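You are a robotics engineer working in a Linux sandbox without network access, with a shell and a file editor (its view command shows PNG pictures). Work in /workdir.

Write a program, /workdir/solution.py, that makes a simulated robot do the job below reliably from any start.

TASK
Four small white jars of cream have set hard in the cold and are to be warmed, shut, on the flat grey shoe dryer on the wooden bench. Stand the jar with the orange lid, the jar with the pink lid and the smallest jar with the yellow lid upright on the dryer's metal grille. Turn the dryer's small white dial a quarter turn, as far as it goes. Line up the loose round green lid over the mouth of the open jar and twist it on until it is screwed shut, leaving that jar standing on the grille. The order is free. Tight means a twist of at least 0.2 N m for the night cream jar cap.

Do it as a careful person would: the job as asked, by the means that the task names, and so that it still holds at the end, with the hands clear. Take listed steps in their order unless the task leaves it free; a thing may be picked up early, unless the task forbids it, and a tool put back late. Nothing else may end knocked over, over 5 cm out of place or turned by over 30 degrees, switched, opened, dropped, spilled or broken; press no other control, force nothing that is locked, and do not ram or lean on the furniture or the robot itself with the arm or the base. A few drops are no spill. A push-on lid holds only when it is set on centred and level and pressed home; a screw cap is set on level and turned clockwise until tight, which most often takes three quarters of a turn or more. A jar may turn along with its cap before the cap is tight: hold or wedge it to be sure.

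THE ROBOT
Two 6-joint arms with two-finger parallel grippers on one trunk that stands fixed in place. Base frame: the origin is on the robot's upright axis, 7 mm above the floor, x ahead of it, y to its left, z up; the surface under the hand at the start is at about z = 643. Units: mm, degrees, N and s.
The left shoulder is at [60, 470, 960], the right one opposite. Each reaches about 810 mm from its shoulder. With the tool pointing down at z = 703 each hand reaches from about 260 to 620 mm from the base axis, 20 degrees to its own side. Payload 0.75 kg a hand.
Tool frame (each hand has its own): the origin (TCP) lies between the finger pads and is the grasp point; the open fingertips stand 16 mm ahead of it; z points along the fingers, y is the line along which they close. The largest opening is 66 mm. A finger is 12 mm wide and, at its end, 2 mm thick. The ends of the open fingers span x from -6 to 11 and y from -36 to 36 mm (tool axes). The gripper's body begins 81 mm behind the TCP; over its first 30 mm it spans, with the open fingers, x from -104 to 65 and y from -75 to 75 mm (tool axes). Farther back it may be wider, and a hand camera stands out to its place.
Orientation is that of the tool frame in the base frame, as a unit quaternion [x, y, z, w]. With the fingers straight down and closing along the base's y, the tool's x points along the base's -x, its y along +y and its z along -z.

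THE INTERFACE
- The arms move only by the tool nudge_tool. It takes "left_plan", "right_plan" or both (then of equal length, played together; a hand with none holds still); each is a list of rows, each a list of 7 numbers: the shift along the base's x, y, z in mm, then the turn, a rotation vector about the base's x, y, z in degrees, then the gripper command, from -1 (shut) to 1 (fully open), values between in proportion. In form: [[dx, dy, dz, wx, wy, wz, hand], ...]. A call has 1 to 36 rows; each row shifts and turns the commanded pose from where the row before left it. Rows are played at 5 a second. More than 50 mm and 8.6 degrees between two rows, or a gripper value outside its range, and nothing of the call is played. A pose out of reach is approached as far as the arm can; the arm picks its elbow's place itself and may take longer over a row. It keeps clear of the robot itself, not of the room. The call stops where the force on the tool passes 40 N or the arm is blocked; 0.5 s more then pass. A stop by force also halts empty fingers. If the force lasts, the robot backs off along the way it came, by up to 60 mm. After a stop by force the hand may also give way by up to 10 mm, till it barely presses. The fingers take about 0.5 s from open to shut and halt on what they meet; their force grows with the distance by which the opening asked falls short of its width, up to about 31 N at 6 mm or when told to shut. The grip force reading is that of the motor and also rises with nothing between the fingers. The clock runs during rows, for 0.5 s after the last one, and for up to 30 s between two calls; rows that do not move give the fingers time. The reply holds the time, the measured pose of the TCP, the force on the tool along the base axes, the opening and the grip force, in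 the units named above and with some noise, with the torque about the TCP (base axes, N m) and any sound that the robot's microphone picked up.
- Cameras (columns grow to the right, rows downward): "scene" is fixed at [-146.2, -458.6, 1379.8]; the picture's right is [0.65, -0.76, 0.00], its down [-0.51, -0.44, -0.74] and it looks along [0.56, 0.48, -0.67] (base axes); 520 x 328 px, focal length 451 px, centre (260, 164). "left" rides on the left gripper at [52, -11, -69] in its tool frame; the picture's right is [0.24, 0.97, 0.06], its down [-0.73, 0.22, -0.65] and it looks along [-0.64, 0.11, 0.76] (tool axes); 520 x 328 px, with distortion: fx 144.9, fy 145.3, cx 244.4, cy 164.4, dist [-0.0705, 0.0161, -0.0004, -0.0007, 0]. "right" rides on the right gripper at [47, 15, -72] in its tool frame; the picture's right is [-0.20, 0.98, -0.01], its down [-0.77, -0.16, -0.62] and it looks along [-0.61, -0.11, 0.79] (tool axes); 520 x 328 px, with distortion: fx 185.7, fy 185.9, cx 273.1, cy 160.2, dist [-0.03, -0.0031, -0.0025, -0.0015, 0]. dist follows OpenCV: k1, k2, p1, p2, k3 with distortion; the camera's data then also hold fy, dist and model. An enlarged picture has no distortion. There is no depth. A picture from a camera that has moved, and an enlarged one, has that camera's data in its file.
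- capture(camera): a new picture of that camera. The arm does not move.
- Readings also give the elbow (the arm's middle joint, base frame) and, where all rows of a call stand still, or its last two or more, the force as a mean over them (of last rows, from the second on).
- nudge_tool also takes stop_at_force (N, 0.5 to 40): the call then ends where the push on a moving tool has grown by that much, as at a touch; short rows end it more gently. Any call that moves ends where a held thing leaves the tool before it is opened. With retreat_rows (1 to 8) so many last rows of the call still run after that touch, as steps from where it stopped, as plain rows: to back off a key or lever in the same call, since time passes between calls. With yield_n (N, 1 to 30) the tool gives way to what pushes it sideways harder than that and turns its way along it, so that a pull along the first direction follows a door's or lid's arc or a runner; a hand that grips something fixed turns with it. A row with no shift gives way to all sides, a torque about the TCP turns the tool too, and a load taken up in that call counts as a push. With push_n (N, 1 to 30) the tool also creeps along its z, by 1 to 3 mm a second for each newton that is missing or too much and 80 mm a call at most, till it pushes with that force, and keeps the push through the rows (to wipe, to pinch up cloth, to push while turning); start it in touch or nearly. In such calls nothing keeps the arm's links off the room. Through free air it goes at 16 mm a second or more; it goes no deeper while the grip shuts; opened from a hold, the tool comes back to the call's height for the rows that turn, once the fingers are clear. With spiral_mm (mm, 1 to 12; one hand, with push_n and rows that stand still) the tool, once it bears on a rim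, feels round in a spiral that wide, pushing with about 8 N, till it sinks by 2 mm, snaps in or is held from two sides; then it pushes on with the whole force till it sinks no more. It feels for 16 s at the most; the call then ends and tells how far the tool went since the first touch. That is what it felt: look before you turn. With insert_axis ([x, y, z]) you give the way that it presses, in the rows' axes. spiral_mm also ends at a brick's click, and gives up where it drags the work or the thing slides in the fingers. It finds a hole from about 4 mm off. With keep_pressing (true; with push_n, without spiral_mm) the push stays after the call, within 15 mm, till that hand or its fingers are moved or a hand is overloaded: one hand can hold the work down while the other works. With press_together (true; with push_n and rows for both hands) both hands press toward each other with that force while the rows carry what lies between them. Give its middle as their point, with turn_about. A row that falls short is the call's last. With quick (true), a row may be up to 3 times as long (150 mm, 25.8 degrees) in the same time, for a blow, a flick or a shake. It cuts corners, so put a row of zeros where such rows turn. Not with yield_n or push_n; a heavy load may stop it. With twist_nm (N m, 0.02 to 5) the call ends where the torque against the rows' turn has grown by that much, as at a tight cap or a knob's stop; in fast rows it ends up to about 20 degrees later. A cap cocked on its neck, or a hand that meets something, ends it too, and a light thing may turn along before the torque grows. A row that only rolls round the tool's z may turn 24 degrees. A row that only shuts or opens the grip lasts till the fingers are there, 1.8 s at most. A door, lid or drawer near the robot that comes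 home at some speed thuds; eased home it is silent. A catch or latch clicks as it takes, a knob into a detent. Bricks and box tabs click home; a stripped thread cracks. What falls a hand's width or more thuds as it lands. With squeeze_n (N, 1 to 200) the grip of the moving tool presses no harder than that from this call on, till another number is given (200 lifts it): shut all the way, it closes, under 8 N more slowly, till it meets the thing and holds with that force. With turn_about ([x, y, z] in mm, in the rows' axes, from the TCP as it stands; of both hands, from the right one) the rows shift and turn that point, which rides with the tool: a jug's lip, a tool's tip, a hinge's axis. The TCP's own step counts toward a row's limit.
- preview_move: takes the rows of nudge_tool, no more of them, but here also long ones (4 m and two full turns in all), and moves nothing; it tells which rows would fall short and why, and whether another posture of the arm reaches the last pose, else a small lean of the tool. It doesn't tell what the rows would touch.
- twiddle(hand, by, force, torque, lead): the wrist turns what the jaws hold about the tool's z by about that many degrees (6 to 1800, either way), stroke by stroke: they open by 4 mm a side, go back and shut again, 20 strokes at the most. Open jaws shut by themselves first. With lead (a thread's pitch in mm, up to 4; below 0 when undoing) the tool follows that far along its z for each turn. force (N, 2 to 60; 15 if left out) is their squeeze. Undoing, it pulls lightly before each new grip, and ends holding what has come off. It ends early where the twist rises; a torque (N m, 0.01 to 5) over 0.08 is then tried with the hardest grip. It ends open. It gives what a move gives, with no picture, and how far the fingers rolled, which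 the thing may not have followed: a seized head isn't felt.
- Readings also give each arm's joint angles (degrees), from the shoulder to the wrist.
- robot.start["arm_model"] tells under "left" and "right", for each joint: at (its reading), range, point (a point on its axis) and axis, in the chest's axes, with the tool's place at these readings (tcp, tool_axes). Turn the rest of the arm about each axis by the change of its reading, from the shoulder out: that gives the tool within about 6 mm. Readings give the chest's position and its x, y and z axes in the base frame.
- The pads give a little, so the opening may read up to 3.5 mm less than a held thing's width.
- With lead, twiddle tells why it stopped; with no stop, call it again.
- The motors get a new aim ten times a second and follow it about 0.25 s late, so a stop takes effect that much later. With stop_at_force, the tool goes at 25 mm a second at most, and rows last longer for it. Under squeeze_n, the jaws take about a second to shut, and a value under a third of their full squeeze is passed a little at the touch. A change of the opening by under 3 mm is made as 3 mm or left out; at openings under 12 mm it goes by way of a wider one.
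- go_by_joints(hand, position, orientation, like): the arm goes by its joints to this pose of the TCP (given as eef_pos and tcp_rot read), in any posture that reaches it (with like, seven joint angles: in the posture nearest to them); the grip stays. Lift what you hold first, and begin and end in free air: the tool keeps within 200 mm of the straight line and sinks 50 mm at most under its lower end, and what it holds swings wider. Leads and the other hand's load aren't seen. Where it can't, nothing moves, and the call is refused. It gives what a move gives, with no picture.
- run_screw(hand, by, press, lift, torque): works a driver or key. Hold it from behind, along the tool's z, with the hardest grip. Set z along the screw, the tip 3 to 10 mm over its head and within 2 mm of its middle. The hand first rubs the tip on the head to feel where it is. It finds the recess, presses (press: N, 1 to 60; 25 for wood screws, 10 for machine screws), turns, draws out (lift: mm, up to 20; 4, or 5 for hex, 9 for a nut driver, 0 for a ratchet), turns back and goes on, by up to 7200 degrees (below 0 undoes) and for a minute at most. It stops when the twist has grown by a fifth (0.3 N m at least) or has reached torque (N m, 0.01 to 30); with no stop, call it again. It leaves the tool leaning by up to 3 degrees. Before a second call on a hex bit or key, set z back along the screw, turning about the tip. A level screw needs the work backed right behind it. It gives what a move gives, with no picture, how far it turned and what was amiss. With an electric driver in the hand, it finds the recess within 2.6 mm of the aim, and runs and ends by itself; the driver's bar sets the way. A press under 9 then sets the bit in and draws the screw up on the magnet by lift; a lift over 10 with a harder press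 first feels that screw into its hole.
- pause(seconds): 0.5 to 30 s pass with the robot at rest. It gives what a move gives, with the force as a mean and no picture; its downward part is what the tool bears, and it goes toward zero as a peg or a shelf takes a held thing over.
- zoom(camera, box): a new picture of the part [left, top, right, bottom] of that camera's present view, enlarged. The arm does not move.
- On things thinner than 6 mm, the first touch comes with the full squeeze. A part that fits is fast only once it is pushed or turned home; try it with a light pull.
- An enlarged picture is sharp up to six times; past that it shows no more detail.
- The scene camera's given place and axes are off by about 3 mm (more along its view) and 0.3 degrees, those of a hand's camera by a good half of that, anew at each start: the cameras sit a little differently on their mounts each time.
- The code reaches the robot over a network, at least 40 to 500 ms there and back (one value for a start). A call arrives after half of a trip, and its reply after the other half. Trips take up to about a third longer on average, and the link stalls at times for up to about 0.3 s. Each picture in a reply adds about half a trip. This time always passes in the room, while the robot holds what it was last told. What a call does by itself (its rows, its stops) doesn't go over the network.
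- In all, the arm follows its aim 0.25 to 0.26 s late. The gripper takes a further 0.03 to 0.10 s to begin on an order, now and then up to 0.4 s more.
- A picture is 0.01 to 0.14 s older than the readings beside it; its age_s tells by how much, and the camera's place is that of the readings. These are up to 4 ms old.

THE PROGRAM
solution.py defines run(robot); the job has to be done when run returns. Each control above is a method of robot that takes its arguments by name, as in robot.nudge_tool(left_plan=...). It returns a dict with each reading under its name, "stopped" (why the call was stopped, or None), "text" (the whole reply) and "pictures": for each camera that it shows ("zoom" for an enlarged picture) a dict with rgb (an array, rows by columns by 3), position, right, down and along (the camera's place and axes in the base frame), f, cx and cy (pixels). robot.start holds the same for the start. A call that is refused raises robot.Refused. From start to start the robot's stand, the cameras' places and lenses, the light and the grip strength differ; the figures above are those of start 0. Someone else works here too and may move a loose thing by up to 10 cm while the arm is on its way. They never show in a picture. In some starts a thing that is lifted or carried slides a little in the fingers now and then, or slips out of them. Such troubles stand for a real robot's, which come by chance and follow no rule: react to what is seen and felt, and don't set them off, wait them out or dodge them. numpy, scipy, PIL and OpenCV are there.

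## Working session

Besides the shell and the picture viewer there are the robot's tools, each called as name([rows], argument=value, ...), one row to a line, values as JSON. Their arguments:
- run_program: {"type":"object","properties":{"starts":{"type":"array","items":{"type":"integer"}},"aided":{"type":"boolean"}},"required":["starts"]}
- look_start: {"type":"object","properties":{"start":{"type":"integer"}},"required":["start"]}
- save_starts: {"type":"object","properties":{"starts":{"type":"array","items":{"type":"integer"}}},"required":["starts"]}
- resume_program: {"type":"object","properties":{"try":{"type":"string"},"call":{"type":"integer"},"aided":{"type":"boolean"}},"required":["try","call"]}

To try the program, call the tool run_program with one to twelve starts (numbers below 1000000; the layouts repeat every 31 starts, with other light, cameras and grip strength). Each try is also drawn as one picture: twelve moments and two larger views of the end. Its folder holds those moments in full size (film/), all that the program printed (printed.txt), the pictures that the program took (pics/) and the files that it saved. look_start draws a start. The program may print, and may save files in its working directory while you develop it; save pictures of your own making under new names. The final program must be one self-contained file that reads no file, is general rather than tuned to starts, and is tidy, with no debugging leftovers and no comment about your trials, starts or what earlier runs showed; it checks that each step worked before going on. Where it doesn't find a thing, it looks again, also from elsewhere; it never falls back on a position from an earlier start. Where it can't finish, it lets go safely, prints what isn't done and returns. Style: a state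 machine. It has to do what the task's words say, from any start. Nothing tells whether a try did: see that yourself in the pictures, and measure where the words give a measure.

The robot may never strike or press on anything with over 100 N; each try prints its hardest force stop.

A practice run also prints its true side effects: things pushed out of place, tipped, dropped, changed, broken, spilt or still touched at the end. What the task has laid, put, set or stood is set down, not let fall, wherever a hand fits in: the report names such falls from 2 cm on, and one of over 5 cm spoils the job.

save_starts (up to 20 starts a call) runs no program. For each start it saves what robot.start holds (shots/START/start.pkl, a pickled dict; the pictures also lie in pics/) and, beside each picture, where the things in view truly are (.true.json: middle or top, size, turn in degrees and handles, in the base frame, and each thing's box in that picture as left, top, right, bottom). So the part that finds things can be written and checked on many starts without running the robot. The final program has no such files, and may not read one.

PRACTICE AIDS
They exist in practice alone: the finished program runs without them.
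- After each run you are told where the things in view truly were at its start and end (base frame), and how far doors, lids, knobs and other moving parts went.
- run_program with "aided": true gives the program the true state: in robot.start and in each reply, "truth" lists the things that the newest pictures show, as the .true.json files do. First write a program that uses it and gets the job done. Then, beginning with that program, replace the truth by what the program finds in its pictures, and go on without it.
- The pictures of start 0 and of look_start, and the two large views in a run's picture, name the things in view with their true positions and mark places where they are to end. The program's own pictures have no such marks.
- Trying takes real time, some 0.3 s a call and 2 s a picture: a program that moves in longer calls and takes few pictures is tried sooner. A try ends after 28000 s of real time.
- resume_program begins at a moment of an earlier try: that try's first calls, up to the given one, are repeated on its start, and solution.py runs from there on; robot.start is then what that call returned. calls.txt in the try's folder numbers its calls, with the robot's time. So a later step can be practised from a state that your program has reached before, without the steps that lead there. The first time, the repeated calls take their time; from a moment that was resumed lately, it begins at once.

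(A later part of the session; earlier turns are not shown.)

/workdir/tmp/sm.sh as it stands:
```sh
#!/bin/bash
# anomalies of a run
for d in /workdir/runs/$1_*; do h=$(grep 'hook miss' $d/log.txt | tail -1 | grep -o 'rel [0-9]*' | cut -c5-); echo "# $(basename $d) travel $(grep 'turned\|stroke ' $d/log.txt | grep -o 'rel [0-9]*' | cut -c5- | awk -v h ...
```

run_program(starts=[18,166,167,168,169,170,171,172,173,174,175,176], aided=true)

```text
start 18: the program ran to its end; ended at 336 s after 237 calls; force stops 0; side effects: none; picture: runs/053_start18/film.png
truly, at the start (base frame, mm): chest rub jar middle [276.0, -464.0, 672.0], turned 176.0 degrees; shoe dryer grille top [416.0, -168.0, 696.0], turned -95.0 degrees; lip balm jar middle [372.0, -477.0, 661.0], turned -178.0 degrees; face cream jar middle [315.0, 39.0, 671.0], turned 175.0 degrees; shoe dryer dial middle [292.0, -343.0, 746.0], turned to 0.0 degrees (shut 0.0, open 90.0); night cream jar middle [328.0, -80.0, 723.0], turned 175.0 degrees; face cream jar cap middle [315.0, 39.0, 693.0], turned 175.0 degrees; night cream jar cap middle [314.0, -250.0, 703.0], turned 175.0 degrees; chest rub jar cap middle [276.0, -464.0, 695.0], turned 176.0 degrees; lip balm jar cap middle [372.0, -477.0, 673.0], turned -178.0 degrees; shoe dryer middle [413.0, -203.0, 691.0], turned -95.0 degrees; shoe dryer plug middle [616.0, -465.0, 846.0], turned -95.0 degrees; rubber duck middle [545.0, 7.0, 684.0], turned -179.0 degrees; shoe polisher switch middle [287.0, -629.0, 736.0], slid to -0.0 (shut 0.0, open 12.0); shoe dryer cord middle [593.0, -447.0, 702.0]; shoe polisher middle [355.0, -735.0, 746.0], turned -95.0 degrees
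truly, at the end (base frame, mm): chest rub jar middle [387.0, -224.0, 722.0], turned -141.0 degrees; shoe dryer grille top [416.0, -168.0, 696.0], turned -95.0 degrees; lip balm jar middle [487.0, -214.0, 711.0], turned -146.0 degrees; face cream jar middle [436.0, -108.0, 721.0], turned 125.0 degrees; shoe dryer dial middle [291.0, -343.0, 746.0], turned to 90.0 degrees (shut 0.0, open 90.0); night cream jar middle [328.0, -73.0, 723.0], turned 55.0 degrees; chest rub jar cap middle [387.0, -224.0, 745.0], turned -141.0 degrees; night cream jar cap middle [328.0, -73.0, 748.0], turned -103.0 degrees; face cream jar cap middle [436.0, -108.0, 743.0], turned 125.0 degrees; shoe dryer middle [413.0, -203.0, 691.0], turned -95.0 degrees; lip balm jar cap middle [487.0, -214.0, 723.0], turned -146.0 degrees
truly, parts that move: shoe dryer dial turns from 0 (shut) to 90 (open) degrees: 0 at the start, 0 to 90 on the way, 90 at the end; shoe polisher switch slides from 0 (shut) to 12 (open) mm: -0 at the start, -0 to -0 on the way, -0 at the end
the lid takes a twist of 0.38 N m
the dial stands at 90 degrees

start 166: the program ran to its end; ended at 433 s after 305 calls; force stops 0; side effects: jar was pushed out of place; picture: runs/053_start166/film.png
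truly, at the start (base frame, mm): chest rub jar middle [519.0, -533.0, 680.0], turned 161.0 degrees; shoe dryer grille top [651.0, -234.0, 705.0], turned -89.0 degrees; lip balm jar middle [646.0, -546.0, 669.0], turned 174.0 degrees; face cream jar middle [533.0, -39.0, 679.0], turned -174.0 degrees; shoe dryer dial middle [544.0, -421.0, 754.0], turned to 0.0 degrees (shut 0.0, open 90.0); night cream jar middle [555.0, -156.0, 732.0], turned -179.0 degrees; night cream jar cap middle [558.0, -326.0, 711.0], turned -179.0 degrees; face cream jar cap middle [533.0, -39.0, 701.0], turned -174.0 degrees; chest rub jar cap middle [519.0, -533.0, 703.0], turned 161.0 degrees; shoe dryer middle [652.0, -269.0, 700.0], turned -89.0 degrees; lip balm jar cap middle [646.0, -546.0, 681.0], turned 174.0 degrees
truly, at the end (base frame, mm): chest rub jar middle [570.0, -334.0, 730.0], turned -96.0 degrees; shoe dryer grille top [651.0, -234.0, 705.0], turned -89.0 degrees; lip balm jar middle [648.0, -293.0, 719.0], turned -162.0 degrees; face cream jar middle [626.0, -134.0, 729.0], turned 144.0 degrees; shoe dryer dial middle [544.0, -420.0, 754.0], turned to 90.0 degrees (shut 0.0, open 90.0); night cream jar middle [546.0, -233.0, 732.0], turned -14.0 degrees; chest rub jar cap middle [570.0, -334.0, 753.0], turned -96.0 degrees; night cream jar cap middle [546.0, -233.0, 757.0], turned -133.0 degrees
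truly, parts that move: shoe dryer dial turns from 0 (shut) to 90 (open) degrees: 0 at the start, 0 to 90 on the way, 90 at the end; shoe polisher switch slides from 0 (shut) to 12 (open) mm: -0 at the start, -0 to -0 on the way, -0 at the end
BRING_NEAR: stopped in row 2 (right hand): the held thing left the tool; the commanded pose is now the measured one
RECOVER: the open jar has slipped out
the lid takes a twist of 0.34 N m
the dial stands at 90 degrees

start 167: the program ran to its end; ended at 347 s after 271 calls; force stops 0; side effects: none; picture: runs/053_start167/film.png
truly, at the start (base frame, mm): chest rub jar middle [300.0, -523.0, 682.0], turned 126.0 degrees; shoe dryer grille top [575.0, -371.0, 706.0], turned -129.0 degrees; lip balm jar middle [385.0, -593.0, 671.0], turned 132.0 degrees; face cream jar middle [617.0, -156.0, 681.0], turned 137.0 degrees; shoe dryer dial middle [373.0, -445.0, 755.0], turned to 0.0 degrees (shut 0.0, open 90.0); night cream jar middle [552.0, -249.0, 733.0], turned 141.0 degrees; chest rub jar cap middle [300.0, -523.0, 705.0], turned 126.0 degrees; night cream jar cap middle [444.0, -381.0, 712.0], turned 141.0 degrees; lip balm jar cap middle [385.0, -593.0, 683.0], turned 132.0 degrees; shoe polisher switch middle [207.0, -677.0, 746.0], slid to -0.0 (shut 0.0, open 12.0); shoe dryer middle [553.0, -398.0, 701.0], turned -129.0 degrees; face cream jar cap middle [617.0, -156.0, 703.0], turned 137.0 degrees; shoe polisher middle [203.0, -803.0, 756.0], turned -129.0 degrees
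truly, at the end (base frame, mm): chest rub jar middle [519.0, -400.0, 732.0], turned -2.0 degrees; shoe dryer grille top [574.0, -371.0, 706.0], turned -129.0 degrees; lip balm jar middle [598.0, -465.0, 721.0], turned 175.0 degrees; face cream jar middle [625.0, -334.0, 731.0], turned 120.0 degrees; shoe dryer dial middle [372.0, -444.0, 755.0], turned to 90.0 degrees (shut 0.0, open 90.0); night cream jar middle [556.0, -244.0, 733.0], turned 15.0 degrees; chest rub jar cap middle [519.0, -400.0, 755.0], turned -2.0 degrees; night cream jar cap middle [556.0, -244.0, 758.0], turned -142.0 degrees; shoe dryer middle [552.0, -398.0, 701.0], turned -129.0 degrees; face cream jar cap middle [625.0, -334.0, 753.0], turned 120.0 degrees; lip balm jar cap middle [598.0, -465.0, 733.0], turned 175.0 degrees
truly, parts that move: shoe dryer dial turns from 0 (shut) to 90 (open) degrees: 0 at the start, 0 to 90 on the way, 90 at the end; shoe polisher switch slides from 0 (shut) to 12 (open) mm: -0 at the start, -0 to -0 on the way, -0 at the end
the lid takes a twist of 0.31 N m
STAND_JAR: stopped in row 5 (right hand): the held thing left the tool; the commanded pose is now the measured one
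RECOVER: the jar with the pink lid has slipped out
the dial stands at 90 degrees

start 168: the program ran to its end; ended at 331 s after 216 calls; force stops 0; side effects: none; picture: runs/053_start168/film.png
truly, at the start (base frame, mm): chest rub jar middle [606.0, 418.0, 681.0], turned -137.0 degrees; shoe dryer grille top [458.0, 699.0, 706.0], turned -40.0 degrees; lip balm jar middle [681.0, 490.0, 670.0], turned -120.0 degrees; face cream jar middle [236.0, 742.0, 680.0], turned -129.0 degrees; shoe dryer dial middle [527.0, 495.0, 755.0], turned to 0.0 degrees (shut 0.0, open 90.0); night cream jar middle [335.0, 679.0, 733.0], turned -130.0 degrees; night cream jar cap middle [465.0, 568.0, 712.0], turned -130.0 degrees; chest rub jar cap middle [606.0, 418.0, 704.0], turned -137.0 degrees; shoe dryer middle [485.0, 676.0, 701.0], turned -40.0 degrees; face cream jar cap middle [236.0, 742.0, 702.0], turned -129.0 degrees; lip balm jar cap middle [681.0, 490.0, 682.0], turned -120.0 degrees; shoe polisher switch middle [756.0, 324.0, 746.0], slid to -0.0 (shut 0.0, open 12.0)
truly, at the end (base frame, mm): chest rub jar middle [489.0, 641.0, 731.0], turned -100.0 degrees; shoe dryer grille top [458.0, 699.0, 706.0], turned -41.0 degrees; lip balm jar middle [538.0, 731.0, 720.0], turned -104.0 degrees; face cream jar middle [420.0, 749.0, 730.0], turned 142.0 degrees; shoe dryer dial middle [527.0, 495.0, 755.0], turned to 90.0 degrees (shut 0.0, open 90.0); night cream jar middle [325.0, 672.0, 733.0], turned 107.0 degrees; night cream jar cap middle [325.0, 672.0, 758.0], turned -33.0 degrees; chest rub jar cap middle [489.0, 641.0, 754.0], turned -100.0 degrees; face cream jar cap middle [420.0, 749.0, 752.0], turned 142.0 degrees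; shoe dryer middle [484.0, 676.0, 701.0], turned -41.0 degrees; lip balm jar cap middle [538.0, 731.0, 732.0], turned -104.0 degrees
truly, parts that move: shoe dryer dial turns from 0 (shut) to 90 (open) degrees: 0 at the start, 0 to 90 on the way, 90 at the end; shoe polisher switch slides from 0 (shut) to 12 (open) mm: -0 at the start, -0 to -0 on the way, -0 at the end; polisher brush turns from 0 (shut) to 360 (open) degrees: 0 at the start, 0 to 0 on the way, 0 at the end
the lid takes a twist of 0.33 N m
the dial stands at 90 degrees

start 169: the program ran to its end; ended at 385 s after 244 calls; force stops 0; side effects: none; picture: runs/053_start169/film.png
truly, at the start (base frame, mm): chest rub jar middle [366.0, -383.0, 674.0], turned -173.0 degrees; shoe dryer grille top [450.0, -81.0, 698.0], turned -84.0 degrees; lip balm jar middle [477.0, -388.0, 663.0], turned -171.0 degrees; face cream jar middle [317.0, 100.0, 673.0], turned -175.0 degrees; shoe dryer dial middle [361.0, -277.0, 748.0], turned to 0.0 degrees (shut 0.0, open 90.0); night cream jar middle [346.0, -12.0, 725.0], turned -174.0 degrees; chest rub jar cap middle [366.0, -383.0, 697.0], turned -173.0 degrees; shoe polisher switch middle [411.0, -558.0, 738.0], slid to -0.0 (shut 0.0, open 12.0); lip balm jar cap middle [477.0, -388.0, 675.0], turned -171.0 degrees; shoe polisher middle [499.0, -649.0, 748.0], turned -84.0 degrees; face cream jar cap middle [317.0, 100.0, 695.0], turned -175.0 degrees; night cream jar cap middle [365.0, -181.0, 704.0], turned -174.0 degrees; shoe dryer plug middle [703.0, -334.0, 848.0], turned -84.0 degrees; rubber duck middle [582.0, 121.0, 686.0], turned -174.0 degrees; shoe dryer middle [454.0, -115.0, 693.0], turned -84.0 degrees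; polisher brush middle [507.0, -723.0, 783.0], turned to 0.0 degrees (shut 0.0, open 360.0)
truly, at the end (base frame, mm): chest rub jar middle [432.0, -143.0, 724.0], turned 148.0 degrees; shoe dryer grille top [450.0, -81.0, 698.0], turned -84.0 degrees; lip balm jar middle [516.0, -172.0, 713.0], turned -58.0 degrees; face cream jar middle [452.0, 19.0, 723.0], turned -129.0 degrees; shoe dryer dial middle [361.0, -277.0, 748.0], turned to 90.0 degrees (shut 0.0, open 90.0); night cream jar middle [344.0, -7.0, 725.0], turned 66.0 degrees; night cream jar cap middle [344.0, -7.0, 750.0], turned -104.0 degrees; face cream jar cap middle [452.0, 19.0, 745.0], turned -129.0 degrees
truly, parts that move: shoe dryer dial turns from 0 (shut) to 90 (open) degrees: 0 at the start, 0 to 90 on the way, 90 at the end; shoe polisher switch slides from 0 (shut) to 12 (open) mm: -0 at the start, -0 to -0 on the way, -0 at the end; polisher brush turns from 0 (shut) to 360 (open) degrees: 0 at the start, 0 to 0 on the way, 0 at the end
the lid takes a twist of 0.30 N m
the dial stands at 90 degrees

start 170: the program ran to its end; ended at 366 s after 245 calls; force stops 0; side effects: none; picture: runs/053_start170/film.png
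truly, at the start (base frame, mm): chest rub jar middle [423.0, -624.0, 678.0], turned -171.0 degrees; shoe dryer grille top [581.0, -349.0, 702.0], turned -96.0 degrees; lip balm jar middle [536.0, -636.0, 667.0], turned 170.0 degrees; face cream jar middle [485.0, -144.0, 677.0], turned 166.0 degrees; shoe dryer dial middle [453.0, -521.0, 752.0], turned to 0.0 degrees (shut 0.0, open 90.0); night cream jar middle [495.0, -259.0, 729.0], turned 174.0 degrees; night cream jar cap middle [478.0, -429.0, 708.0], turned 174.0 degrees; face cream jar cap middle [485.0, -144.0, 699.0], turned 166.0 degrees; shoe dryer middle [578.0, -383.0, 697.0], turned -96.0 degrees; chest rub jar cap middle [423.0, -624.0, 701.0], turned -171.0 degrees; lip balm jar cap middle [536.0, -636.0, 679.0], turned 170.0 degrees
truly, at the end (base frame, mm): chest rub jar middle [552.0, -405.0, 728.0], turned 130.0 degrees; shoe dryer grille top [581.0, -349.0, 702.0], turned -96.0 degrees; lip balm jar middle [579.0, -308.0, 717.0], turned -113.0 degrees; face cream jar middle [474.0, -357.0, 727.0], turned 104.0 degrees; shoe dryer dial middle [453.0, -521.0, 752.0], turned to 90.0 degrees (shut 0.0, open 90.0); night cream jar middle [498.0, -255.0, 729.0], turned 52.0 degrees; face cream jar cap middle [474.0, -357.0, 749.0], turned 104.0 degrees; night cream jar cap middle [498.0, -255.0, 754.0], turned -89.0 degrees
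truly, parts that move: shoe dryer dial turns from 0 (shut) to 90 (open) degrees: 0 at the start, 0 to 90 on the way, 90 at the end; shoe polisher switch slides from 0 (shut) to 12 (open) mm: -0 at the start, -0 to -0 on the way, -0 at the end
BRING_NEAR: the hand's camera does not make out the fingers and the grille
the lid takes a twist of 0.33 N m
the dial stands at 90 degrees

start 171: the program ran to its end; ended at 311 s after 235 calls; force stops 0; side effects: none; picture: runs/053_start171/film.png
truly, at the start (base frame, mm): chest rub jar middle [278.0, -695.0, 685.0], turned 138.0 degrees; shoe dryer grille top [598.0, -598.0, 710.0], turned -139.0 degrees; lip balm jar middle [350.0, -776.0, 674.0], turned 149.0 degrees; face cream jar middle [672.0, -392.0, 684.0], turned 119.0 degrees; shoe dryer dial middle [386.0, -637.0, 759.0], turned to 0.0 degrees (shut 0.0, open 90.0); night cream jar middle [596.0, -474.0, 737.0], turned 131.0 degrees; night cream jar cap middle [468.0, -586.0, 716.0], turned 131.0 degrees; chest rub jar cap middle [278.0, -695.0, 708.0], turned 138.0 degrees; face cream jar cap middle [672.0, -392.0, 706.0], turned 119.0 degrees
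truly, at the end (base frame, mm): chest rub jar middle [535.0, -616.0, 735.0], turned 163.0 degrees; shoe dryer grille top [598.0, -598.0, 710.0], turned -139.0 degrees; lip balm jar middle [559.0, -706.0, 724.0], turned -151.0 degrees; face cream jar middle [628.0, -567.0, 734.0], turned 162.0 degrees; shoe dryer dial middle [386.0, -637.0, 759.0], turned to 90.0 degrees (shut 0.0, open 90.0); night cream jar middle [604.0, -461.0, 737.0], turned 3.0 degrees; chest rub jar cap middle [535.0, -616.0, 758.0], turned 163.0 degrees; night cream jar cap middle [604.0, -461.0, 761.0], turned -146.0 degrees; face cream jar cap middle [628.0, -567.0, 756.0], turned 162.0 degrees; shoe dryer middle [572.0, -621.0, 705.0], turned -139.0 degrees; lip balm jar cap middle [559.0, -706.0, 736.0], turned -151.0 degrees; shoe polisher switch middle [184.0, -838.0, 750.0], slid to -0.0 (shut 0.0, open 12.0)
truly, parts that move: shoe dryer dial turns from 0 (shut) to 90 (open) degrees: 0 at the start, 0 to 90 on the way, 90 at the end; shoe polisher switch slides from 0 (shut) to 12 (open) mm: -0 at the start, -0 to -0 on the way, -0 at the end
the lid takes a twist of 0.25 N m
the dial stands at 90 degrees

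start 172: the program ran to its end; ended at 396 s after 241 calls; force stops 0; side effects: none; picture: runs/053_start172/film.png
truly, at the start (base frame, mm): chest rub jar middle [446.0, -604.0, 677.0], turned 170.0 degrees; shoe dryer grille top [570.0, -291.0, 701.0], turned -87.0 degrees; lip balm jar middle [577.0, -592.0, 666.0], turned -175.0 degrees; face cream jar middle [459.0, -104.0, 676.0], turned -180.0 degrees; shoe dryer dial middle [468.0, -481.0, 751.0], turned to 0.0 degrees (shut 0.0, open 90.0); night cream jar middle [472.0, -215.0, 728.0], turned -177.0 degrees; face cream jar cap middle [459.0, -104.0, 698.0], turned -180.0 degrees; night cream jar cap middle [479.0, -385.0, 708.0], turned -177.0 degrees; chest rub jar cap middle [446.0, -604.0, 700.0], turned 170.0 degrees; shoe dryer middle [572.0, -326.0, 696.0], turned -87.0 degrees; lip balm jar cap middle [577.0, -592.0, 678.0], turned -175.0 degrees; shoe polisher switch middle [499.0, -765.0, 741.0], slid to -0.0 (shut 0.0, open 12.0); shoe dryer plug middle [805.0, -561.0, 851.0], turned -87.0 degrees
truly, at the end (base frame, mm): chest rub jar middle [550.0, -350.0, 727.0], turned -158.0 degrees; shoe dryer grille top [570.0, -291.0, 701.0], turned -87.0 degrees; lip balm jar middle [566.0, -252.0, 716.0], turned -138.0 degrees; face cream jar middle [466.0, -316.0, 726.0], turned -72.0 degrees; shoe dryer dial middle [469.0, -481.0, 751.0], turned to 90.0 degrees (shut 0.0, open 90.0); night cream jar middle [472.0, -202.0, 728.0], turned 58.0 degrees; face cream jar cap middle [466.0, -316.0, 748.0], turned -72.0 degrees; chest rub jar cap middle [550.0, -350.0, 750.0], turned -158.0 degrees; night cream jar cap middle [472.0, -202.0, 753.0], turned -129.0 degrees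; shoe dryer middle [572.0, -326.0, 696.0], turned -87.0 degrees; lip balm jar cap middle [566.0, -252.0, 728.0], turned -138.0 degrees
truly, parts that move: shoe dryer dial turns from 0 (shut) to 90 (open) degrees: 0 at the start, 0 to 90 on the way, 90 at the end; shoe polisher switch slides from 0 (shut) to 12 (open) mm: -0 at the start, -0 to -0 on the way, -0 at the end
the lid takes a twist of 0.24 N m
the dial stands at 90 degrees

start 173: the program ran to its end; ended at 317 s after 231 calls; force stops 0; side effects: none; picture: runs/053_start173/film.png
truly, at the start (base frame, mm): chest rub jar middle [276.0, -464.0, 672.0], turned 176.0 degrees; shoe dryer grille top [416.0, -168.0, 696.0], turned -95.0 degrees; lip balm jar middle [372.0, -477.0, 661.0], turned -178.0 degrees; face cream jar middle [315.0, 39.0, 671.0], turned 175.0 degrees; shoe dryer dial middle [292.0, -343.0, 746.0], turned to 0.0 degrees (shut 0.0, open 90.0); night cream jar middle [328.0, -80.0, 723.0], turned 175.0 degrees; face cream jar cap middle [315.0, 39.0, 693.0], turned 175.0 degrees; night cream jar cap middle [314.0, -250.0, 703.0], turned 175.0 degrees; chest rub jar cap middle [276.0, -464.0, 695.0], turned 176.0 degrees; shoe dryer plug middle [616.0, -465.0, 846.0], turned -95.0 degrees; lip balm jar cap middle [372.0, -477.0, 673.0], turned -178.0 degrees; shoe dryer middle [413.0, -203.0, 691.0], turned -95.0 degrees; shoe polisher switch middle [287.0, -629.0, 736.0], slid to -0.0 (shut 0.0, open 12.0); rubber duck middle [545.0, 7.0, 684.0], turned -179.0 degrees; shoe dryer cord middle [593.0, -447.0, 702.0]; shoe polisher middle [355.0, -735.0, 746.0], turned -95.0 degrees
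truly, at the end (base frame, mm): chest rub jar middle [387.0, -226.0, 722.0], turned -140.0 degrees; shoe dryer grille top [416.0, -168.0, 696.0], turned -95.0 degrees; lip balm jar middle [488.0, -213.0, 711.0], turned -146.0 degrees; face cream jar middle [436.0, -107.0, 721.0], turned 136.0 degrees; shoe dryer dial middle [291.0, -343.0, 746.0], turned to 90.0 degrees (shut 0.0, open 90.0); night cream jar middle [327.0, -77.0, 723.0], turned 47.0 degrees; shoe polisher switch middle [287.0, -629.0, 736.0], slid to -0.0 (shut 0.0, open 12.0); shoe polisher middle [355.0, -735.0, 746.0], turned -95.0 degrees; shoe dryer plug middle [616.0, -465.0, 846.0], turned -95.0 degrees; chest rub jar cap middle [387.0, -226.0, 745.0], turned -140.0 degrees; polisher brush middle [349.0, -809.0, 781.0], turned to 0.0 degrees (shut 0.0, open 360.0); shoe dryer cord middle [593.0, -447.0, 702.0]; shoe dryer middle [413.0, -203.0, 691.0], turned -95.0 degrees; lip balm jar cap middle [488.0, -213.0, 723.0], turned -146.0 degrees; night cream jar cap middle [327.0, -77.0, 748.0], turned -106.0 degrees
truly, parts that move: shoe dryer dial turns from 0 (shut) to 90 (open) degrees: 0 at the start, 0 to 90 on the way, 90 at the end; shoe polisher switch slides from 0 (shut) to 12 (open) mm: -0 at the start, -0 to -0 on the way, -0 at the end; polisher brush turns from 0 (shut) to 360 (open) degrees: 0 at the start, 0 to 0 on the way, 0 at the end
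the lid takes a twist of 0.28 N m
the dial stands at 90 degrees

start 174: the program ran to its end; ended at 320 s after 246 calls; force stops 0; side effects: none; picture: runs/053_start174/film.png
truly, at the start (base frame, mm): chest rub jar middle [441.0, -565.0, 679.0], turned -173.0 degrees; shoe dryer grille top [600.0, -266.0, 703.0], turned -96.0 degrees; face cream jar middle [513.0, -64.0, 678.0], turned 179.0 degrees; shoe dryer dial middle [472.0, -439.0, 753.0], turned to 0.0 degrees (shut 0.0, open 90.0); night cream jar middle [514.0, -177.0, 730.0], turned 174.0 degrees; face cream jar cap middle [513.0, -64.0, 700.0], turned 179.0 degrees; shoe polisher switch middle [461.0, -725.0, 743.0], slid to -0.0 (shut 0.0, open 12.0); polisher brush middle [520.0, -906.0, 788.0], turned to -0.0 degrees (shut 0.0, open 360.0); shoe polisher middle [527.0, -832.0, 753.0], turned -96.0 degrees; night cream jar cap middle [497.0, -346.0, 709.0], turned 174.0 degrees; chest rub jar cap middle [441.0, -565.0, 702.0], turned -173.0 degrees
truly, at the end (base frame, mm): chest rub jar middle [570.0, -323.0, 729.0], turned -144.0 degrees; lip balm jar middle [494.0, -274.0, 718.0], turned 172.0 degrees; face cream jar middle [601.0, -224.0, 728.0], turned 153.0 degrees; shoe dryer dial middle [472.0, -439.0, 753.0], turned to 90.0 degrees (shut 0.0, open 90.0); night cream jar middle [503.0, -171.0, 730.0], turned 21.0 degrees; lip balm jar cap middle [494.0, -274.0, 730.0], turned 172.0 degrees; shoe polisher switch middle [461.0, -725.0, 743.0], slid to -0.0 (shut 0.0, open 12.0); chest rub jar cap middle [570.0, -323.0, 752.0], turned -144.0 degrees; night cream jar cap middle [503.0, -171.0, 755.0], turned -148.0 degrees
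truly, parts that move: shoe dryer dial turns from 0 (shut) to 90 (open) degrees: 0 at the start, 0 to 90 on the way, 90 at the end; shoe polisher switch slides from 0 (shut) to 12 (open) mm: -0 at the start, -0 to -0 on the way, -0 at the end; polisher brush turns from 0 (shut) to 360 (open) degrees: -0 at the start, -0 to -0 on the way, -0 at the end
the lid takes a twist of 0.32 N m
the dial stands at 90 degrees

start 175: the program ran to its end; ended at 282 s after 223 calls; force stops 0; side effects: none; picture: runs/053_start175/film.png
truly, at the start (base frame, mm): chest rub jar middle [445.0, -526.0, 677.0], turned 176.0 degrees; shoe dryer grille top [560.0, -238.0, 701.0], turned -89.0 degrees; lip balm jar middle [554.0, -544.0, 666.0], turned -175.0 degrees; face cream jar middle [448.0, -41.0, 676.0], turned -179.0 degrees; shoe dryer dial middle [453.0, -425.0, 751.0], turned to 0.0 degrees (shut 0.0, open 90.0); night cream jar middle [464.0, -160.0, 728.0], turned -179.0 degrees; face cream jar cap middle [448.0, -41.0, 698.0], turned -179.0 degrees; night cream jar cap middle [467.0, -330.0, 707.0], turned -179.0 degrees; chest rub jar cap middle [445.0, -526.0, 700.0], turned 176.0 degrees; shoe dryer middle [561.0, -273.0, 696.0], turned -89.0 degrees; lip balm jar cap middle [554.0, -544.0, 678.0], turned -175.0 degrees
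truly, at the end (base frame, mm): chest rub jar middle [538.0, -297.0, 727.0], turned -96.0 degrees; lip balm jar middle [455.0, -259.0, 716.0], turned -148.0 degrees; face cream jar middle [555.0, -196.0, 726.0], turned 142.0 degrees; shoe dryer dial middle [453.0, -425.0, 751.0], turned to 90.0 degrees (shut 0.0, open 90.0); night cream jar middle [466.0, -146.0, 728.0], turned 62.0 degrees; lip balm jar cap middle [455.0, -259.0, 728.0], turned -148.0 degrees; chest rub jar cap middle [538.0, -297.0, 750.0], turned -96.0 degrees; night cream jar cap middle [466.0, -146.0, 753.0], turned -123.0 degrees; shoe dryer middle [561.0, -273.0, 696.0], turned -89.0 degrees
truly, parts that move: shoe dryer dial turns from 0 (shut) to 90 (open) degrees: 0 at the start, 0 to 90 on the way, 90 at the end; shoe polisher switch slides from 0 (shut) to 12 (open) mm: -0 at the start, -0 to -0 on the way, -0 at the end
the lid takes a twist of 0.30 N m
the dial stands at 89 degrees

start 176: the program ran to its end; ended at 350 s after 236 calls; force stops 0; side effects: none; picture: runs/053_start176/film.png
truly, at the start (base frame, mm): chest rub jar middle [317.0, -428.0, 666.0], turned 173.0 degrees; shoe dryer grille top [469.0, -149.0, 690.0], turned -94.0 degrees; lip balm jar middle [426.0, -444.0, 655.0], turned 174.0 degrees; face cream jar middle [373.0, 48.0, 665.0], turned 178.0 degrees; shoe dryer dial middle [347.0, -326.0, 740.0], turned to 0.0 degrees (shut 0.0, open 90.0); night cream jar middle [380.0, -63.0, 717.0], turned 176.0 degrees; face cream jar cap middle [373.0, 48.0, 687.0], turned 178.0 degrees; chest rub jar cap middle [317.0, -428.0, 689.0], turned 173.0 degrees; night cream jar cap middle [368.0, -233.0, 696.0], turned 176.0 degrees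; lip balm jar cap middle [426.0, -444.0, 667.0], turned 174.0 degrees; shoe dryer middle [467.0, -184.0, 685.0], turned -94.0 degrees; shoe polisher switch middle [347.0, -612.0, 730.0], slid to -0.0 (shut 0.0, open 12.0); shoe dryer plug middle [674.0, -443.0, 840.0], turned -94.0 degrees; shoe polisher middle [417.0, -717.0, 740.0], turned -94.0 degrees; rubber duck middle [646.0, 26.0, 678.0], turned -174.0 degrees; shoe dryer cord middle [650.0, -426.0, 696.0]
truly, at the end (base frame, mm): chest rub jar middle [481.0, -209.0, 716.0], turned 85.0 degrees; shoe dryer grille top [469.0, -149.0, 690.0], turned -94.0 degrees; lip balm jar middle [380.0, -184.0, 705.0], turned -147.0 degrees; face cream jar middle [490.0, -52.0, 715.0], turned -114.0 degrees; shoe dryer dial middle [347.0, -326.0, 740.0], turned to 90.0 degrees (shut 0.0, open 90.0); night cream jar middle [379.0, -53.0, 717.0], turned 56.0 degrees; lip balm jar cap middle [380.0, -184.0, 717.0], turned -147.0 degrees; night cream jar cap middle [379.0, -53.0, 742.0], turned -103.0 degrees; chest rub jar cap middle [481.0, -209.0, 739.0], turned 85.0 degrees; shoe dryer middle [467.0, -184.0, 685.0], turned -94.0 degrees
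truly, parts that move: shoe dryer dial turns from 0 (shut) to 90 (open) degrees: 0 at the start, 0 to 90 on the way, 90 at the end; shoe polisher switch slides from 0 (shut) to 12 (open) mm: -0 at the start, -0 to -0 on the way, -0 at the end
the lid takes a twist of 0.30 N m
the dial stands at 89 degrees
```

```bash
cd /workdir && bash tmp/sm.sh 053; grep -v "correct\|hook miss" runs/053_start166/log.txt | cut -c1-170 | head -90; head -20 runs/053_start170/log.txt | cut -c1-150
```

```text
# 053_start166 travel 234 258 260 261  insp 0.86 0.75 0.91 0.84 
 fit_mount failed
 MOVED night cream jar [-79. -95. 25.] to [-19. -81. 25.] tilt 0 call 17
 weak spot 0.12
 measure open FAILED true at [-19.4 -80.7 54. ] 
 STOP call 46 stopped in row 2 (right hand): the held thing left the tool; the commanded pose is now the measured one
>> BRING_NEAR: stopped in row 2 (right hand): the held thing left the tool; the commanded pose is now the measured one
>> RECOVER: the open jar has slipped out
# 053_start167 travel 233 258 259  insp 0.88 0.73 0.94 0.76 
 STOP call 197 stopped in row 5 (right hand): the held thing left the tool; the commanded pose is now the measured one
>> STAND_JAR: stopped in row 5 (right hand): the held thing left the tool; the commanded pose is now the measured one
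>> RECOVER: the jar with the pink lid has slipped out
# 053_start168 travel 198 258 259  insp 0.92 0.82 0.77 0.80 
# 053_start169 travel 232 256 259  insp 0.93 0.80 0.84 0.92 
# 053_start170 travel 237 258 259  insp 0.85 0.70 0.61 0.96 
 fit_mount failed
 fit_mount failed
 fit_mount failed
 fit_mount failed
>> BRING_NEAR: the hand's camera does not make out the fingers and the grille
# 053_start171 travel 219 259 259  insp 0.95 0.95 0.94 0.93 
# 053_start172 travel 201 255 258  insp 0.85 0.91 0.98 0.94 
# 053_start173 travel 207 257 261  insp 0.98 0.99 0.91 0.95 
 weak spot 0.43
# 053_start174 travel 213 253 259 260  insp 0.96 0.93 0.96 0.99 
# 053_start175 travel 226 258 259  insp 0.92 0.92 0.98 0.95 
# 053_start176 travel 227 260 261  insp 0.90 0.93 0.83 0.95 
# 053_start18 travel 227 261 261  insp 0.79 0.96 0.85 0.75 
== SURVEY call 0 t 0 cpu 1
  noted orange[ 297. -135.]e2 yellow[312.  -9.]e1 pink[-195. -117.]e3 green[ 93. -96.]e3 open[-78. -96.]e2
== FREE_LID call 8 t 7.4 cpu 1
== BRING_NEAR call 8 t 7.4 cpu 1
  plan right [ 21. -73. 103.] lean 8 q [22. 46. 67.  0. 59. -0.] gap 51.0
  fit_mount failed
  plan right [ 38. -89. 110.] lean 0 q [ 21.  47.  64.  -0.  70. -43.] gap 84.0
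  agree -0.93 [-21.1   2.2   1.5]
  agree 0.94 [-1.1  2.5  1.5]
  agree -0.76 [18.9  2.8  1.5]
  plan right [-77. -97.  70.] lean 16 q [32. 50. 67. -0. 48. -3.] gap 52.0
  MOVED night cream jar [-79. -95.  25.] to [-19. -81.  25.] tilt 0 call 17
   weak spot 0.12
  noted orange[ 297. -135.]e2 yellow[312.  -9.]e1 pink[-198. -117.]e2 green[ 90. -96.]e1 open[-18. -81.]e1
  noted orange[ 297. -135.]e2 yellow[312.  -9.]e1 pink[-198. -117.]e2 green[ 90. -96.]e1 open[-18. -81.]e1
  measure open FAILED true at [-19.4 -80.7  54. ] 
  plan right [-18. -80.  70.] lean 8 q [26. 53. 61. -1. 60. -3.] gap 53.0
  measure open [-19.4 -82.   54.6] err [-0.  -1.3  0.6]
  measure open [-19.6 -82.4  54.4] err [-0.2 -1.7  0.4]
  plan right [-21. -79.  37.] lean 8 q [26. 57. 60. -0. 57. -3.] gap 20.0
  measure open [-19.4 -82.   54.6] err [ 0.1 -1.3  0.6]
  measure open [-19.  -83.1  54.3] err [ 0.5 -2.5  0.3]
  shut 52.7 grip 32.8
  load [  2.4  -0.  -18. ] [ -8.2   0.  -56.4] w 52.7 z 62.7 err [ 0.6 -2.6 -0.3]
  plan right [  -2. -102.   47.] lean 8 q [26. 50. 72. -0. 52. -3.] gap 29.0
   STOP call 46 stopped in row 2 (right hand): the held thing left the tool; the commanded pose is now the measured one
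>> BRING_NEAR: stopped in row 2 (right hand): the held thing left the tool; the commanded pose is now the measured one
== RECOVER call 46 t 53.7 cpu 6
>> RECOVER: the open jar has slipped out
== FREE_LID call 48 t 57.0 cpu 6
== BRING_NEAR call 48 t 57.0 cpu 6
  noted orange[ 297. -135.]e2 yellow[312.  -9.]e1 pink[-198. -117.]e2 green[ 90. -96.]e1 open[  -6. -111.]e1
== TAKE_LID call 52 t 62.0 cpu 6
  plan right [ 90. -93.  26.] lean 0 q [16. 53. 69. -0. 59.  7.] gap 10.0
  measure green [ 89.9 -95.7  12.1] err [-0.5 -1.1 -0.1]
  measure green [ 89.8 -95.2  11.8] err [-0.6 -0.6 -0.4]
  shut 54.8 grip 33.2
  load [3.  0.  5.7] [  0.   -0.1 -57. ] w 54.8 z 26.5 err [-0.2 -0.5 -0.8]
== SET_LID call 70 t 82.8 cpu 7
  plan right [ 71. -74.  88.] lean 0 q [  18.   51.   60.   -1.   71. -102.] gap 64.0
  measure open [  -5.  -111.2   54.5] err [-0.1 -1.3  0.5]
  load [ 0.6 -1.3 12. ] [ -2.5  -3.  -56.9] w 54.6 z 77.1 err [-2.7 -0.6 -1.1]
  load [2.4 0.  9.8] [ -2.5  -3.  -56.9] w 54.6 z 60.8 err [ 0.  -1.3 -0.4]
== SCREW call 95 t 113.8 cpu 8
  turned jar [  -4. -104.] cap [  -4. -104.   52.] t1 rel 93
== TIGHTEN call 106 t 134.4 cpu 8
  plan right [  -4. -104.   77.] lean 0 q [ 26.  52.  61.  -0.  69. -43.] gap 61.0
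  measure greenJ [  -3.2 -105.1   58.2] err [ 0.6 -1.2 -0. ]
  measure greenJ [  -3.3 -105.    58.8] err [ 0.6 -1.1  0.5]
  stroke 0.12 0.30 0.28 0.36 0.34 0.25 jar [  -3. -103.] cap [  -3. -103.   52.] t0 rel 117
== TIGHTEN call 135 t 182.9 cpu 9
  plan right [  -3. -105.   75.] lean 0 q [ 26.  52.  62.  -0.  68. -43.] gap 59.0
  measure greenJ [  -1.9 -102.9   58.1] err [ 0.9  0.1 -0.2]
  measure greenJ [  -2.  -102.5   58.8] err [0.8 0.5 0.5]
  stroke 0.32 0.32 0.34 0.29 0.34 jar [  -3. -105.] cap [  -3. -105.   52.] t0 rel 119
== TIGHTEN call 160 t 221.2 cpu 9
  plan right [  -2. -102.   75.] lean 0 q [ 26.  52.  61.  -0.  69. -43.] gap 59.0
  measure greenJ [  -1.6 -105.3   57.8] err [ 1.2 -0.3 -0.5]
  measure greenJ [  -1.5 -105.3   58.6] err [ 1.3 -0.3  0.3]
  stroke 0.33 0.39 0.38 0.35 0.29 jar [  -2. -105.] cap [  -2. -105.   52.] t0 rel 120
== TIGHTEN call 185 t 260.1 cpu 10
  plan right [  -2. -105.   75.] lean 0 q [ 26.  52.  62.  -0.  68. -43.] gap 59.0
  measure greenJ [  -2.  -106.1   57.4] err [-0.1 -1.1 -0.8]
  measure greenJ [  -1.3 -105.4   59.3] err [ 0.5 -0.4  1.1]
>> the lid takes a twist of 0.34 N m
== CHECK_JAR call 192 t 267.6 cpu 10
== CHECK_JAR call 192 t 267.6 cpu 10
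== TAKE_JAR call 192 t 267.6 cpu 10
  plan right [ 300. -133.  -13.] lean 0 q [-8. 50. 87. -0. 45. 37.] gap 17.0
  measure orange [ 297.3 -137.5    5.9] err [0.6 0.7 1.7]
  measure orange [ 297.2 -136.9    6. ] err [0.6 1.3 1.8]
  shut 46.0 grip 32.4
  load [  3.3  -0.1 -17.8] [  0.2   0.3 -57. ] w 46.0 z 20.2 err [0.9 1.8 1. ]
== STAND_JAR call 209 t 291.6 cpu 12
  plan right [ 97. -85.  47.] lean 0 q [ 15.  52.  68.  -0.  63. -43.] gap 18.0
  load [  3.4   0.3 -17.9] [  0.2   0.3 -57. ] w 46.0 z 76.2 err [-0.   0.2 -0. ]
  measure orange [ 99.5 -83.7  54.3] err [-0.   0.   0.1]
== CHECK_JAR call 225 t 316.2 cpu 12
== TAKE_JAR call 225 t 316.2 cpu 12
  plan right [313.  -5. -22.] lean 24 q [-7. 61. 69. -0. 29. -3.] gap 9.0
  measure yellow [312.6 -11.3 -17.3] err [0.7 0.2 0.5]
  measure yellow [312.3 -11.2 -17. ] err [0.5 0.2 0.7]
  shut 34.6 grip 32.7
  load [-0.6  0.  -9.8] [-22.7  -0.2 -52.3] w 34.6 z -2.5 err [ 0.1 -0.4  0.2]
== STAND_JAR call 240 t 336.0 cpu 14
  plan right [59. -3. 34.] lean 23 q [17. 57. 63. -1. 38. -3.] gap 15.0
  load [-0.5  0.2 -9.9] [-22.7  -0.2 -52.3] w 34.6 z 57.2 err [-0.3 -1.2 -0. ]
  measure yellow [58.9 -4.4 32.7] err [-0.  -0.3  0.5]
== CHECK_JAR call 251 t 351.9 cpu 14
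== TAKE_JAR call 251 t 351.9 cpu 14
== SURVEY call 0 t 0 cpu 1
  noted orange[ 291. -129.]e1 yellow[291. -18.]e3 pink[-192. -117.]e1 green[ 90. -96.]e1 open[-81. -96.]e1
== FREE_LID call 9 t 9.0 cpu 1
== BRING_NEAR call 9 t 9.0 cpu 1
  plan right [ 14. -60. 110.] lean 0 q [13. 35. 88. -0. 57. -0.] gap 56.0
  fit_mount failed
  plan right [ 39. -35. 110.] lean 0 q [ 10.  38.  83.  -0.  60. -54.] gap 88.0
  fit_mount failed
  plan right [-21. -56. 110.] lean 0 q [17. 38. 83.  0. 60. 54.] gap 49.0
  fit_mount failed
  plan right [ 37.   1. 110.] lean 0 q [   9.   44.   71.   -0.   66. -105.] gap 94.0
  fit_mount failed
>> BRING_NEAR: the hand's camera does not make out the fingers and the grille
== RECOVER call 22 t 32.1 cpu 2
== FREE_LID call 24 t 35.5 cpu 2
== BRING_NEAR call 24 t 35.5 cpu 2
  plan right [ 14. -60. 110.] lean 0 q [13. 35. 88. -0. 57. -0.] gap 56.0
  agree -0.18 [-20.1  -2.7  -0.7]
  agree 1.87 [-0.2 -4.8 -0.7]
  agree -0.58 [19.7 -6.9 -0.7]
```

```bash
cd /workdir && ls runs/053_start166 runs/053_start166/film; grep -rl "out of place" runs/*/printed.txt runs/*/calls.txt 2>/dev/null | head; grep -v "correct\|hook miss" runs/053_start166/log.txt | cut -c1-170 | tail -32; grep -l "MOVED night cream jar \[" runs/*/log.txt | while read f; do echo "$f $(grep 'MOVED night cream jar \[' $f | head -1 | tr -s ' ') | $(tail -1 $f | cut -c1-70)"; done | tail -40
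```

```text
runs/053_start166:
calls.txt
data.pkl
film
film.png
log.txt
pics
printed.txt
snap.pkl
solution.py

runs/053_start166/film:
00_0s.png
01_18s.png
02_41s.png
03_65s.png
04_88s.png
05_112s.png
06_150s.png
07_188s.png
08_234s.png
09_290s.png
10_358s.png
11_433s.png
  measure yellow [312.3 -11.2 -17. ] err [0.5 0.2 0.7]
  shut 34.6 grip 32.7
  load [-0.6  0.  -9.8] [-22.7  -0.2 -52.3] w 34.6 z -2.5 err [ 0.1 -0.4  0.2]
== STAND_JAR call 240 t 336.0 cpu 14
  plan right [59. -3. 34.] lean 23 q [17. 57. 63. -1. 38. -3.] gap 15.0
  load [-0.5  0.2 -9.9] [-22.7  -0.2 -52.3] w 34.6 z 57.2 err [-0.3 -1.2 -0. ]
  measure yellow [58.9 -4.4 32.7] err [-0.  -0.3  0.5]
== CHECK_JAR call 251 t 351.9 cpu 14
== TAKE_JAR call 251 t 351.9 cpu 14
  plan right [-202. -116.    2.] lean 36 q [ 36.  65.  57.  38.  35. -67.] gap 11.0
  measure pink [-196.1 -117.5    3. ] err [ 1.  -1.9  0.7]
  measure pink [-197.3 -116.4    3.5] err [-0.2 -0.8  1.2]
  shut 56.9 grip 32.8
  load [ 3.  -0.1 -2.9] [-33.3  -0.  -46.2] w 56.9 z 11.5 err [-0.3 -0.3  0.2]
== STAND_JAR call 266 t 371.3 cpu 16
  plan right [-102.  -23.   62.] lean 36 q [31. 58. 61. -1. 28. -3.] gap 26.0
  load [ 3.1 -0.2 -3. ] [-33.3  -0.  -46.2] w 56.9 z 79.8 err [ 0.7 -0.6 -0.5]
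  measure pink [-99.7 -24.   52.8] err [ 0.7 -0.7  0.5]
== TURN_DIAL call 280 t 389.3 cpu 16
  plan right [ 182. -109.   63.] lean 0 q [  6.  43.  82.  -1.  57. -63.] gap 7.0
  dial [ 0.1 -0.5 -0.1] true 0.0
  shut 27.5 grip 13.3
  dial [-0.5 -1.5 -0.5] true 90.0
>> the dial stands at 90 degrees
== INSPECT call 301 t 427.9 cpu 17
  noted greenJ[  -1. -105.]e1 orange[100. -84.]e1 yellow[59. -4.]e0 pink[-100.  -24.]e1
  inspect yellow 0.86
  inspect pink 0.75
  inspect greenJ 0.91
  inspect orange 0.84
== FINISH call 305 t 432.9 cpu 17
end call 305 t 432.9 cpu 17 jar [  -3. -105.] cap [  -3. -105.   52.] t0 rel 119
runs/029_start47/log.txt  MOVED night cream jar [ -52. -168. 23.] to [ 102. -49. -676.] tilt 0 call 528 | end call 880 t 1046.5 cpu 40 jar [100. -46.] cap [ -55. -165.   51.] t
runs/039_start124/log.txt  MOVED night cream jar [-37. -99. 26.] to [ -55. -101. 26.] tilt 0 call 215 | end call 486 t 668.1 cpu 74 jar [ -48. -105.] cap [ -48. -105.   52.] 
runs/039_start125/log.txt  MOVED night cream jar [-67. -94. 26.] to [-20. -89. 26.] tilt 0 call 30 | end call 504 t 566.5 cpu 69 jar [-12. -82.] cap [-12. -82.  52.] t0 re
runs/039_start127/log.txt  MOVED night cream jar [-88. -91. 17.] to [ -74. -110. 17.] tilt 0 call 413 | end call 461 t 664.4 cpu 88 jar [ -72. -109.] cap [ -72. -109.   52.] 
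runs/039_start129/log.txt  MOVED night cream jar [-84. -97. 21.] to [ 12. -123. 21.] tilt 0 call 63 | end call 568 t 818.6 cpu 129 jar [  48. -109.] cap [  48. -109.   52.]
runs/041_start126/log.txt  MOVED night cream jar [-83. -93. 24.] to [ 8. -53. 24.] tilt 0 call 65 | end call 342 t 474.4 cpu 31 jar [ 20. -44.] cap [ 20. -44.  52.] t0 re
runs/041_start128/log.txt  MOVED night cream jar [-86. -79. 27.] to [-74. -80. 27.] tilt 0 call 295 | end call 556 t 644.4 cpu 81 jar [ -59. -114.] cap [-96. -90.  27.] t12
runs/042_start121/log.txt  MOVED night cream jar [-79. -82. 28.] to [ -7. -79. 28.] tilt 0 call 21 | end call 276 t 370.3 cpu 14 jar [-13. -94.] cap [-13. -94.  52.] t0 re
runs/042_start131/log.txt  MOVED night cream jar [-80. -96. 23.] to [-57. -21. 23.] tilt 0 call 21 | end call 305 t 407.8 cpu 18 jar [-60. -24.] cap [-60. -24.  52.] t0 re
runs/042_start134/log.txt  MOVED night cream jar [ 23. -105. 58.] to [ 25. -103. 24.] tilt 0 call 49 | end call 288 t 355.8 cpu 17 jar [ -82. -103.] cap [ -82. -103.   51.] 
runs/050_start140/log.txt  MOVED night cream jar [ -44. -103. 61.] to [-54. -96. 27.] tilt 0 call 43 | end call 201 t 197.2 cpu 12 jar [-58. -52.] cap [-58. -52.  52.] t0 re
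runs/050_start148/log.txt  MOVED night cream jar [ -58. -108. 61.] to [ -58. -108. 30.] tilt 0 call 56 | end call 171 t 265.6 cpu 11 jar [ -65. -109.] cap [ -65. -109.   54.] 
runs/050_start150/log.txt  MOVED night cream jar [-79. -96. 19.] to [ -31. -113. 19.] tilt 0 call 18 | end call 81 t 94.1 cpu 9 jar [-56. -89.] cap [-109.  -48.    7.] t180 
runs/051_start152/log.txt  MOVED night cream jar [ -63. -100. 57.] to [-64. -97. 23.] tilt 0 call 44 | end call 124 t 161.9 cpu 7 jar [ -73. -107.] cap [ -73. -107.   52.] t
runs/051_start154/log.txt  MOVED night cream jar [ -43. -104. 59.] to [ -44. -101. 26.] tilt 0 call 47 | end call 158 t 176.1 cpu 10 jar [ -52. -102.] cap [ -52. -102.   52.] 
runs/051_start156/log.txt  MOVED night cream jar [ -81. -103. 59.] to [-87. -95. 29.] tilt 0 call 157 | end call 325 t 383.7 cpu 22 jar [-87. -85.] cap [-87. -85.  52.] t0 re
runs/052_start154/log.txt  MOVED night cream jar [ -43. -104. 59.] to [-54. -94. 26.] tilt 0 call 48 | end call 276 t 352.1 cpu 17 jar [-54. -95.] cap [-54. -95.  52.] t0 re
runs/052_start18/log.txt  MOVED night cream jar [ -84. -102. 26.] to [ -91. -117. 26.] tilt 0 call 180 | end call 481 t 636.9 cpu 39 jar [-102. -106.] cap [-102. -106.   52.] 
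runs/053_start166/log.txt  MOVED night cream jar [-79. -95. 25.] to [-19. -81. 25.] tilt 0 call 17 | end call 305 t 432.9 cpu 17 jar [  -3. -105.] cap [  -3. -105.   52.] 
```

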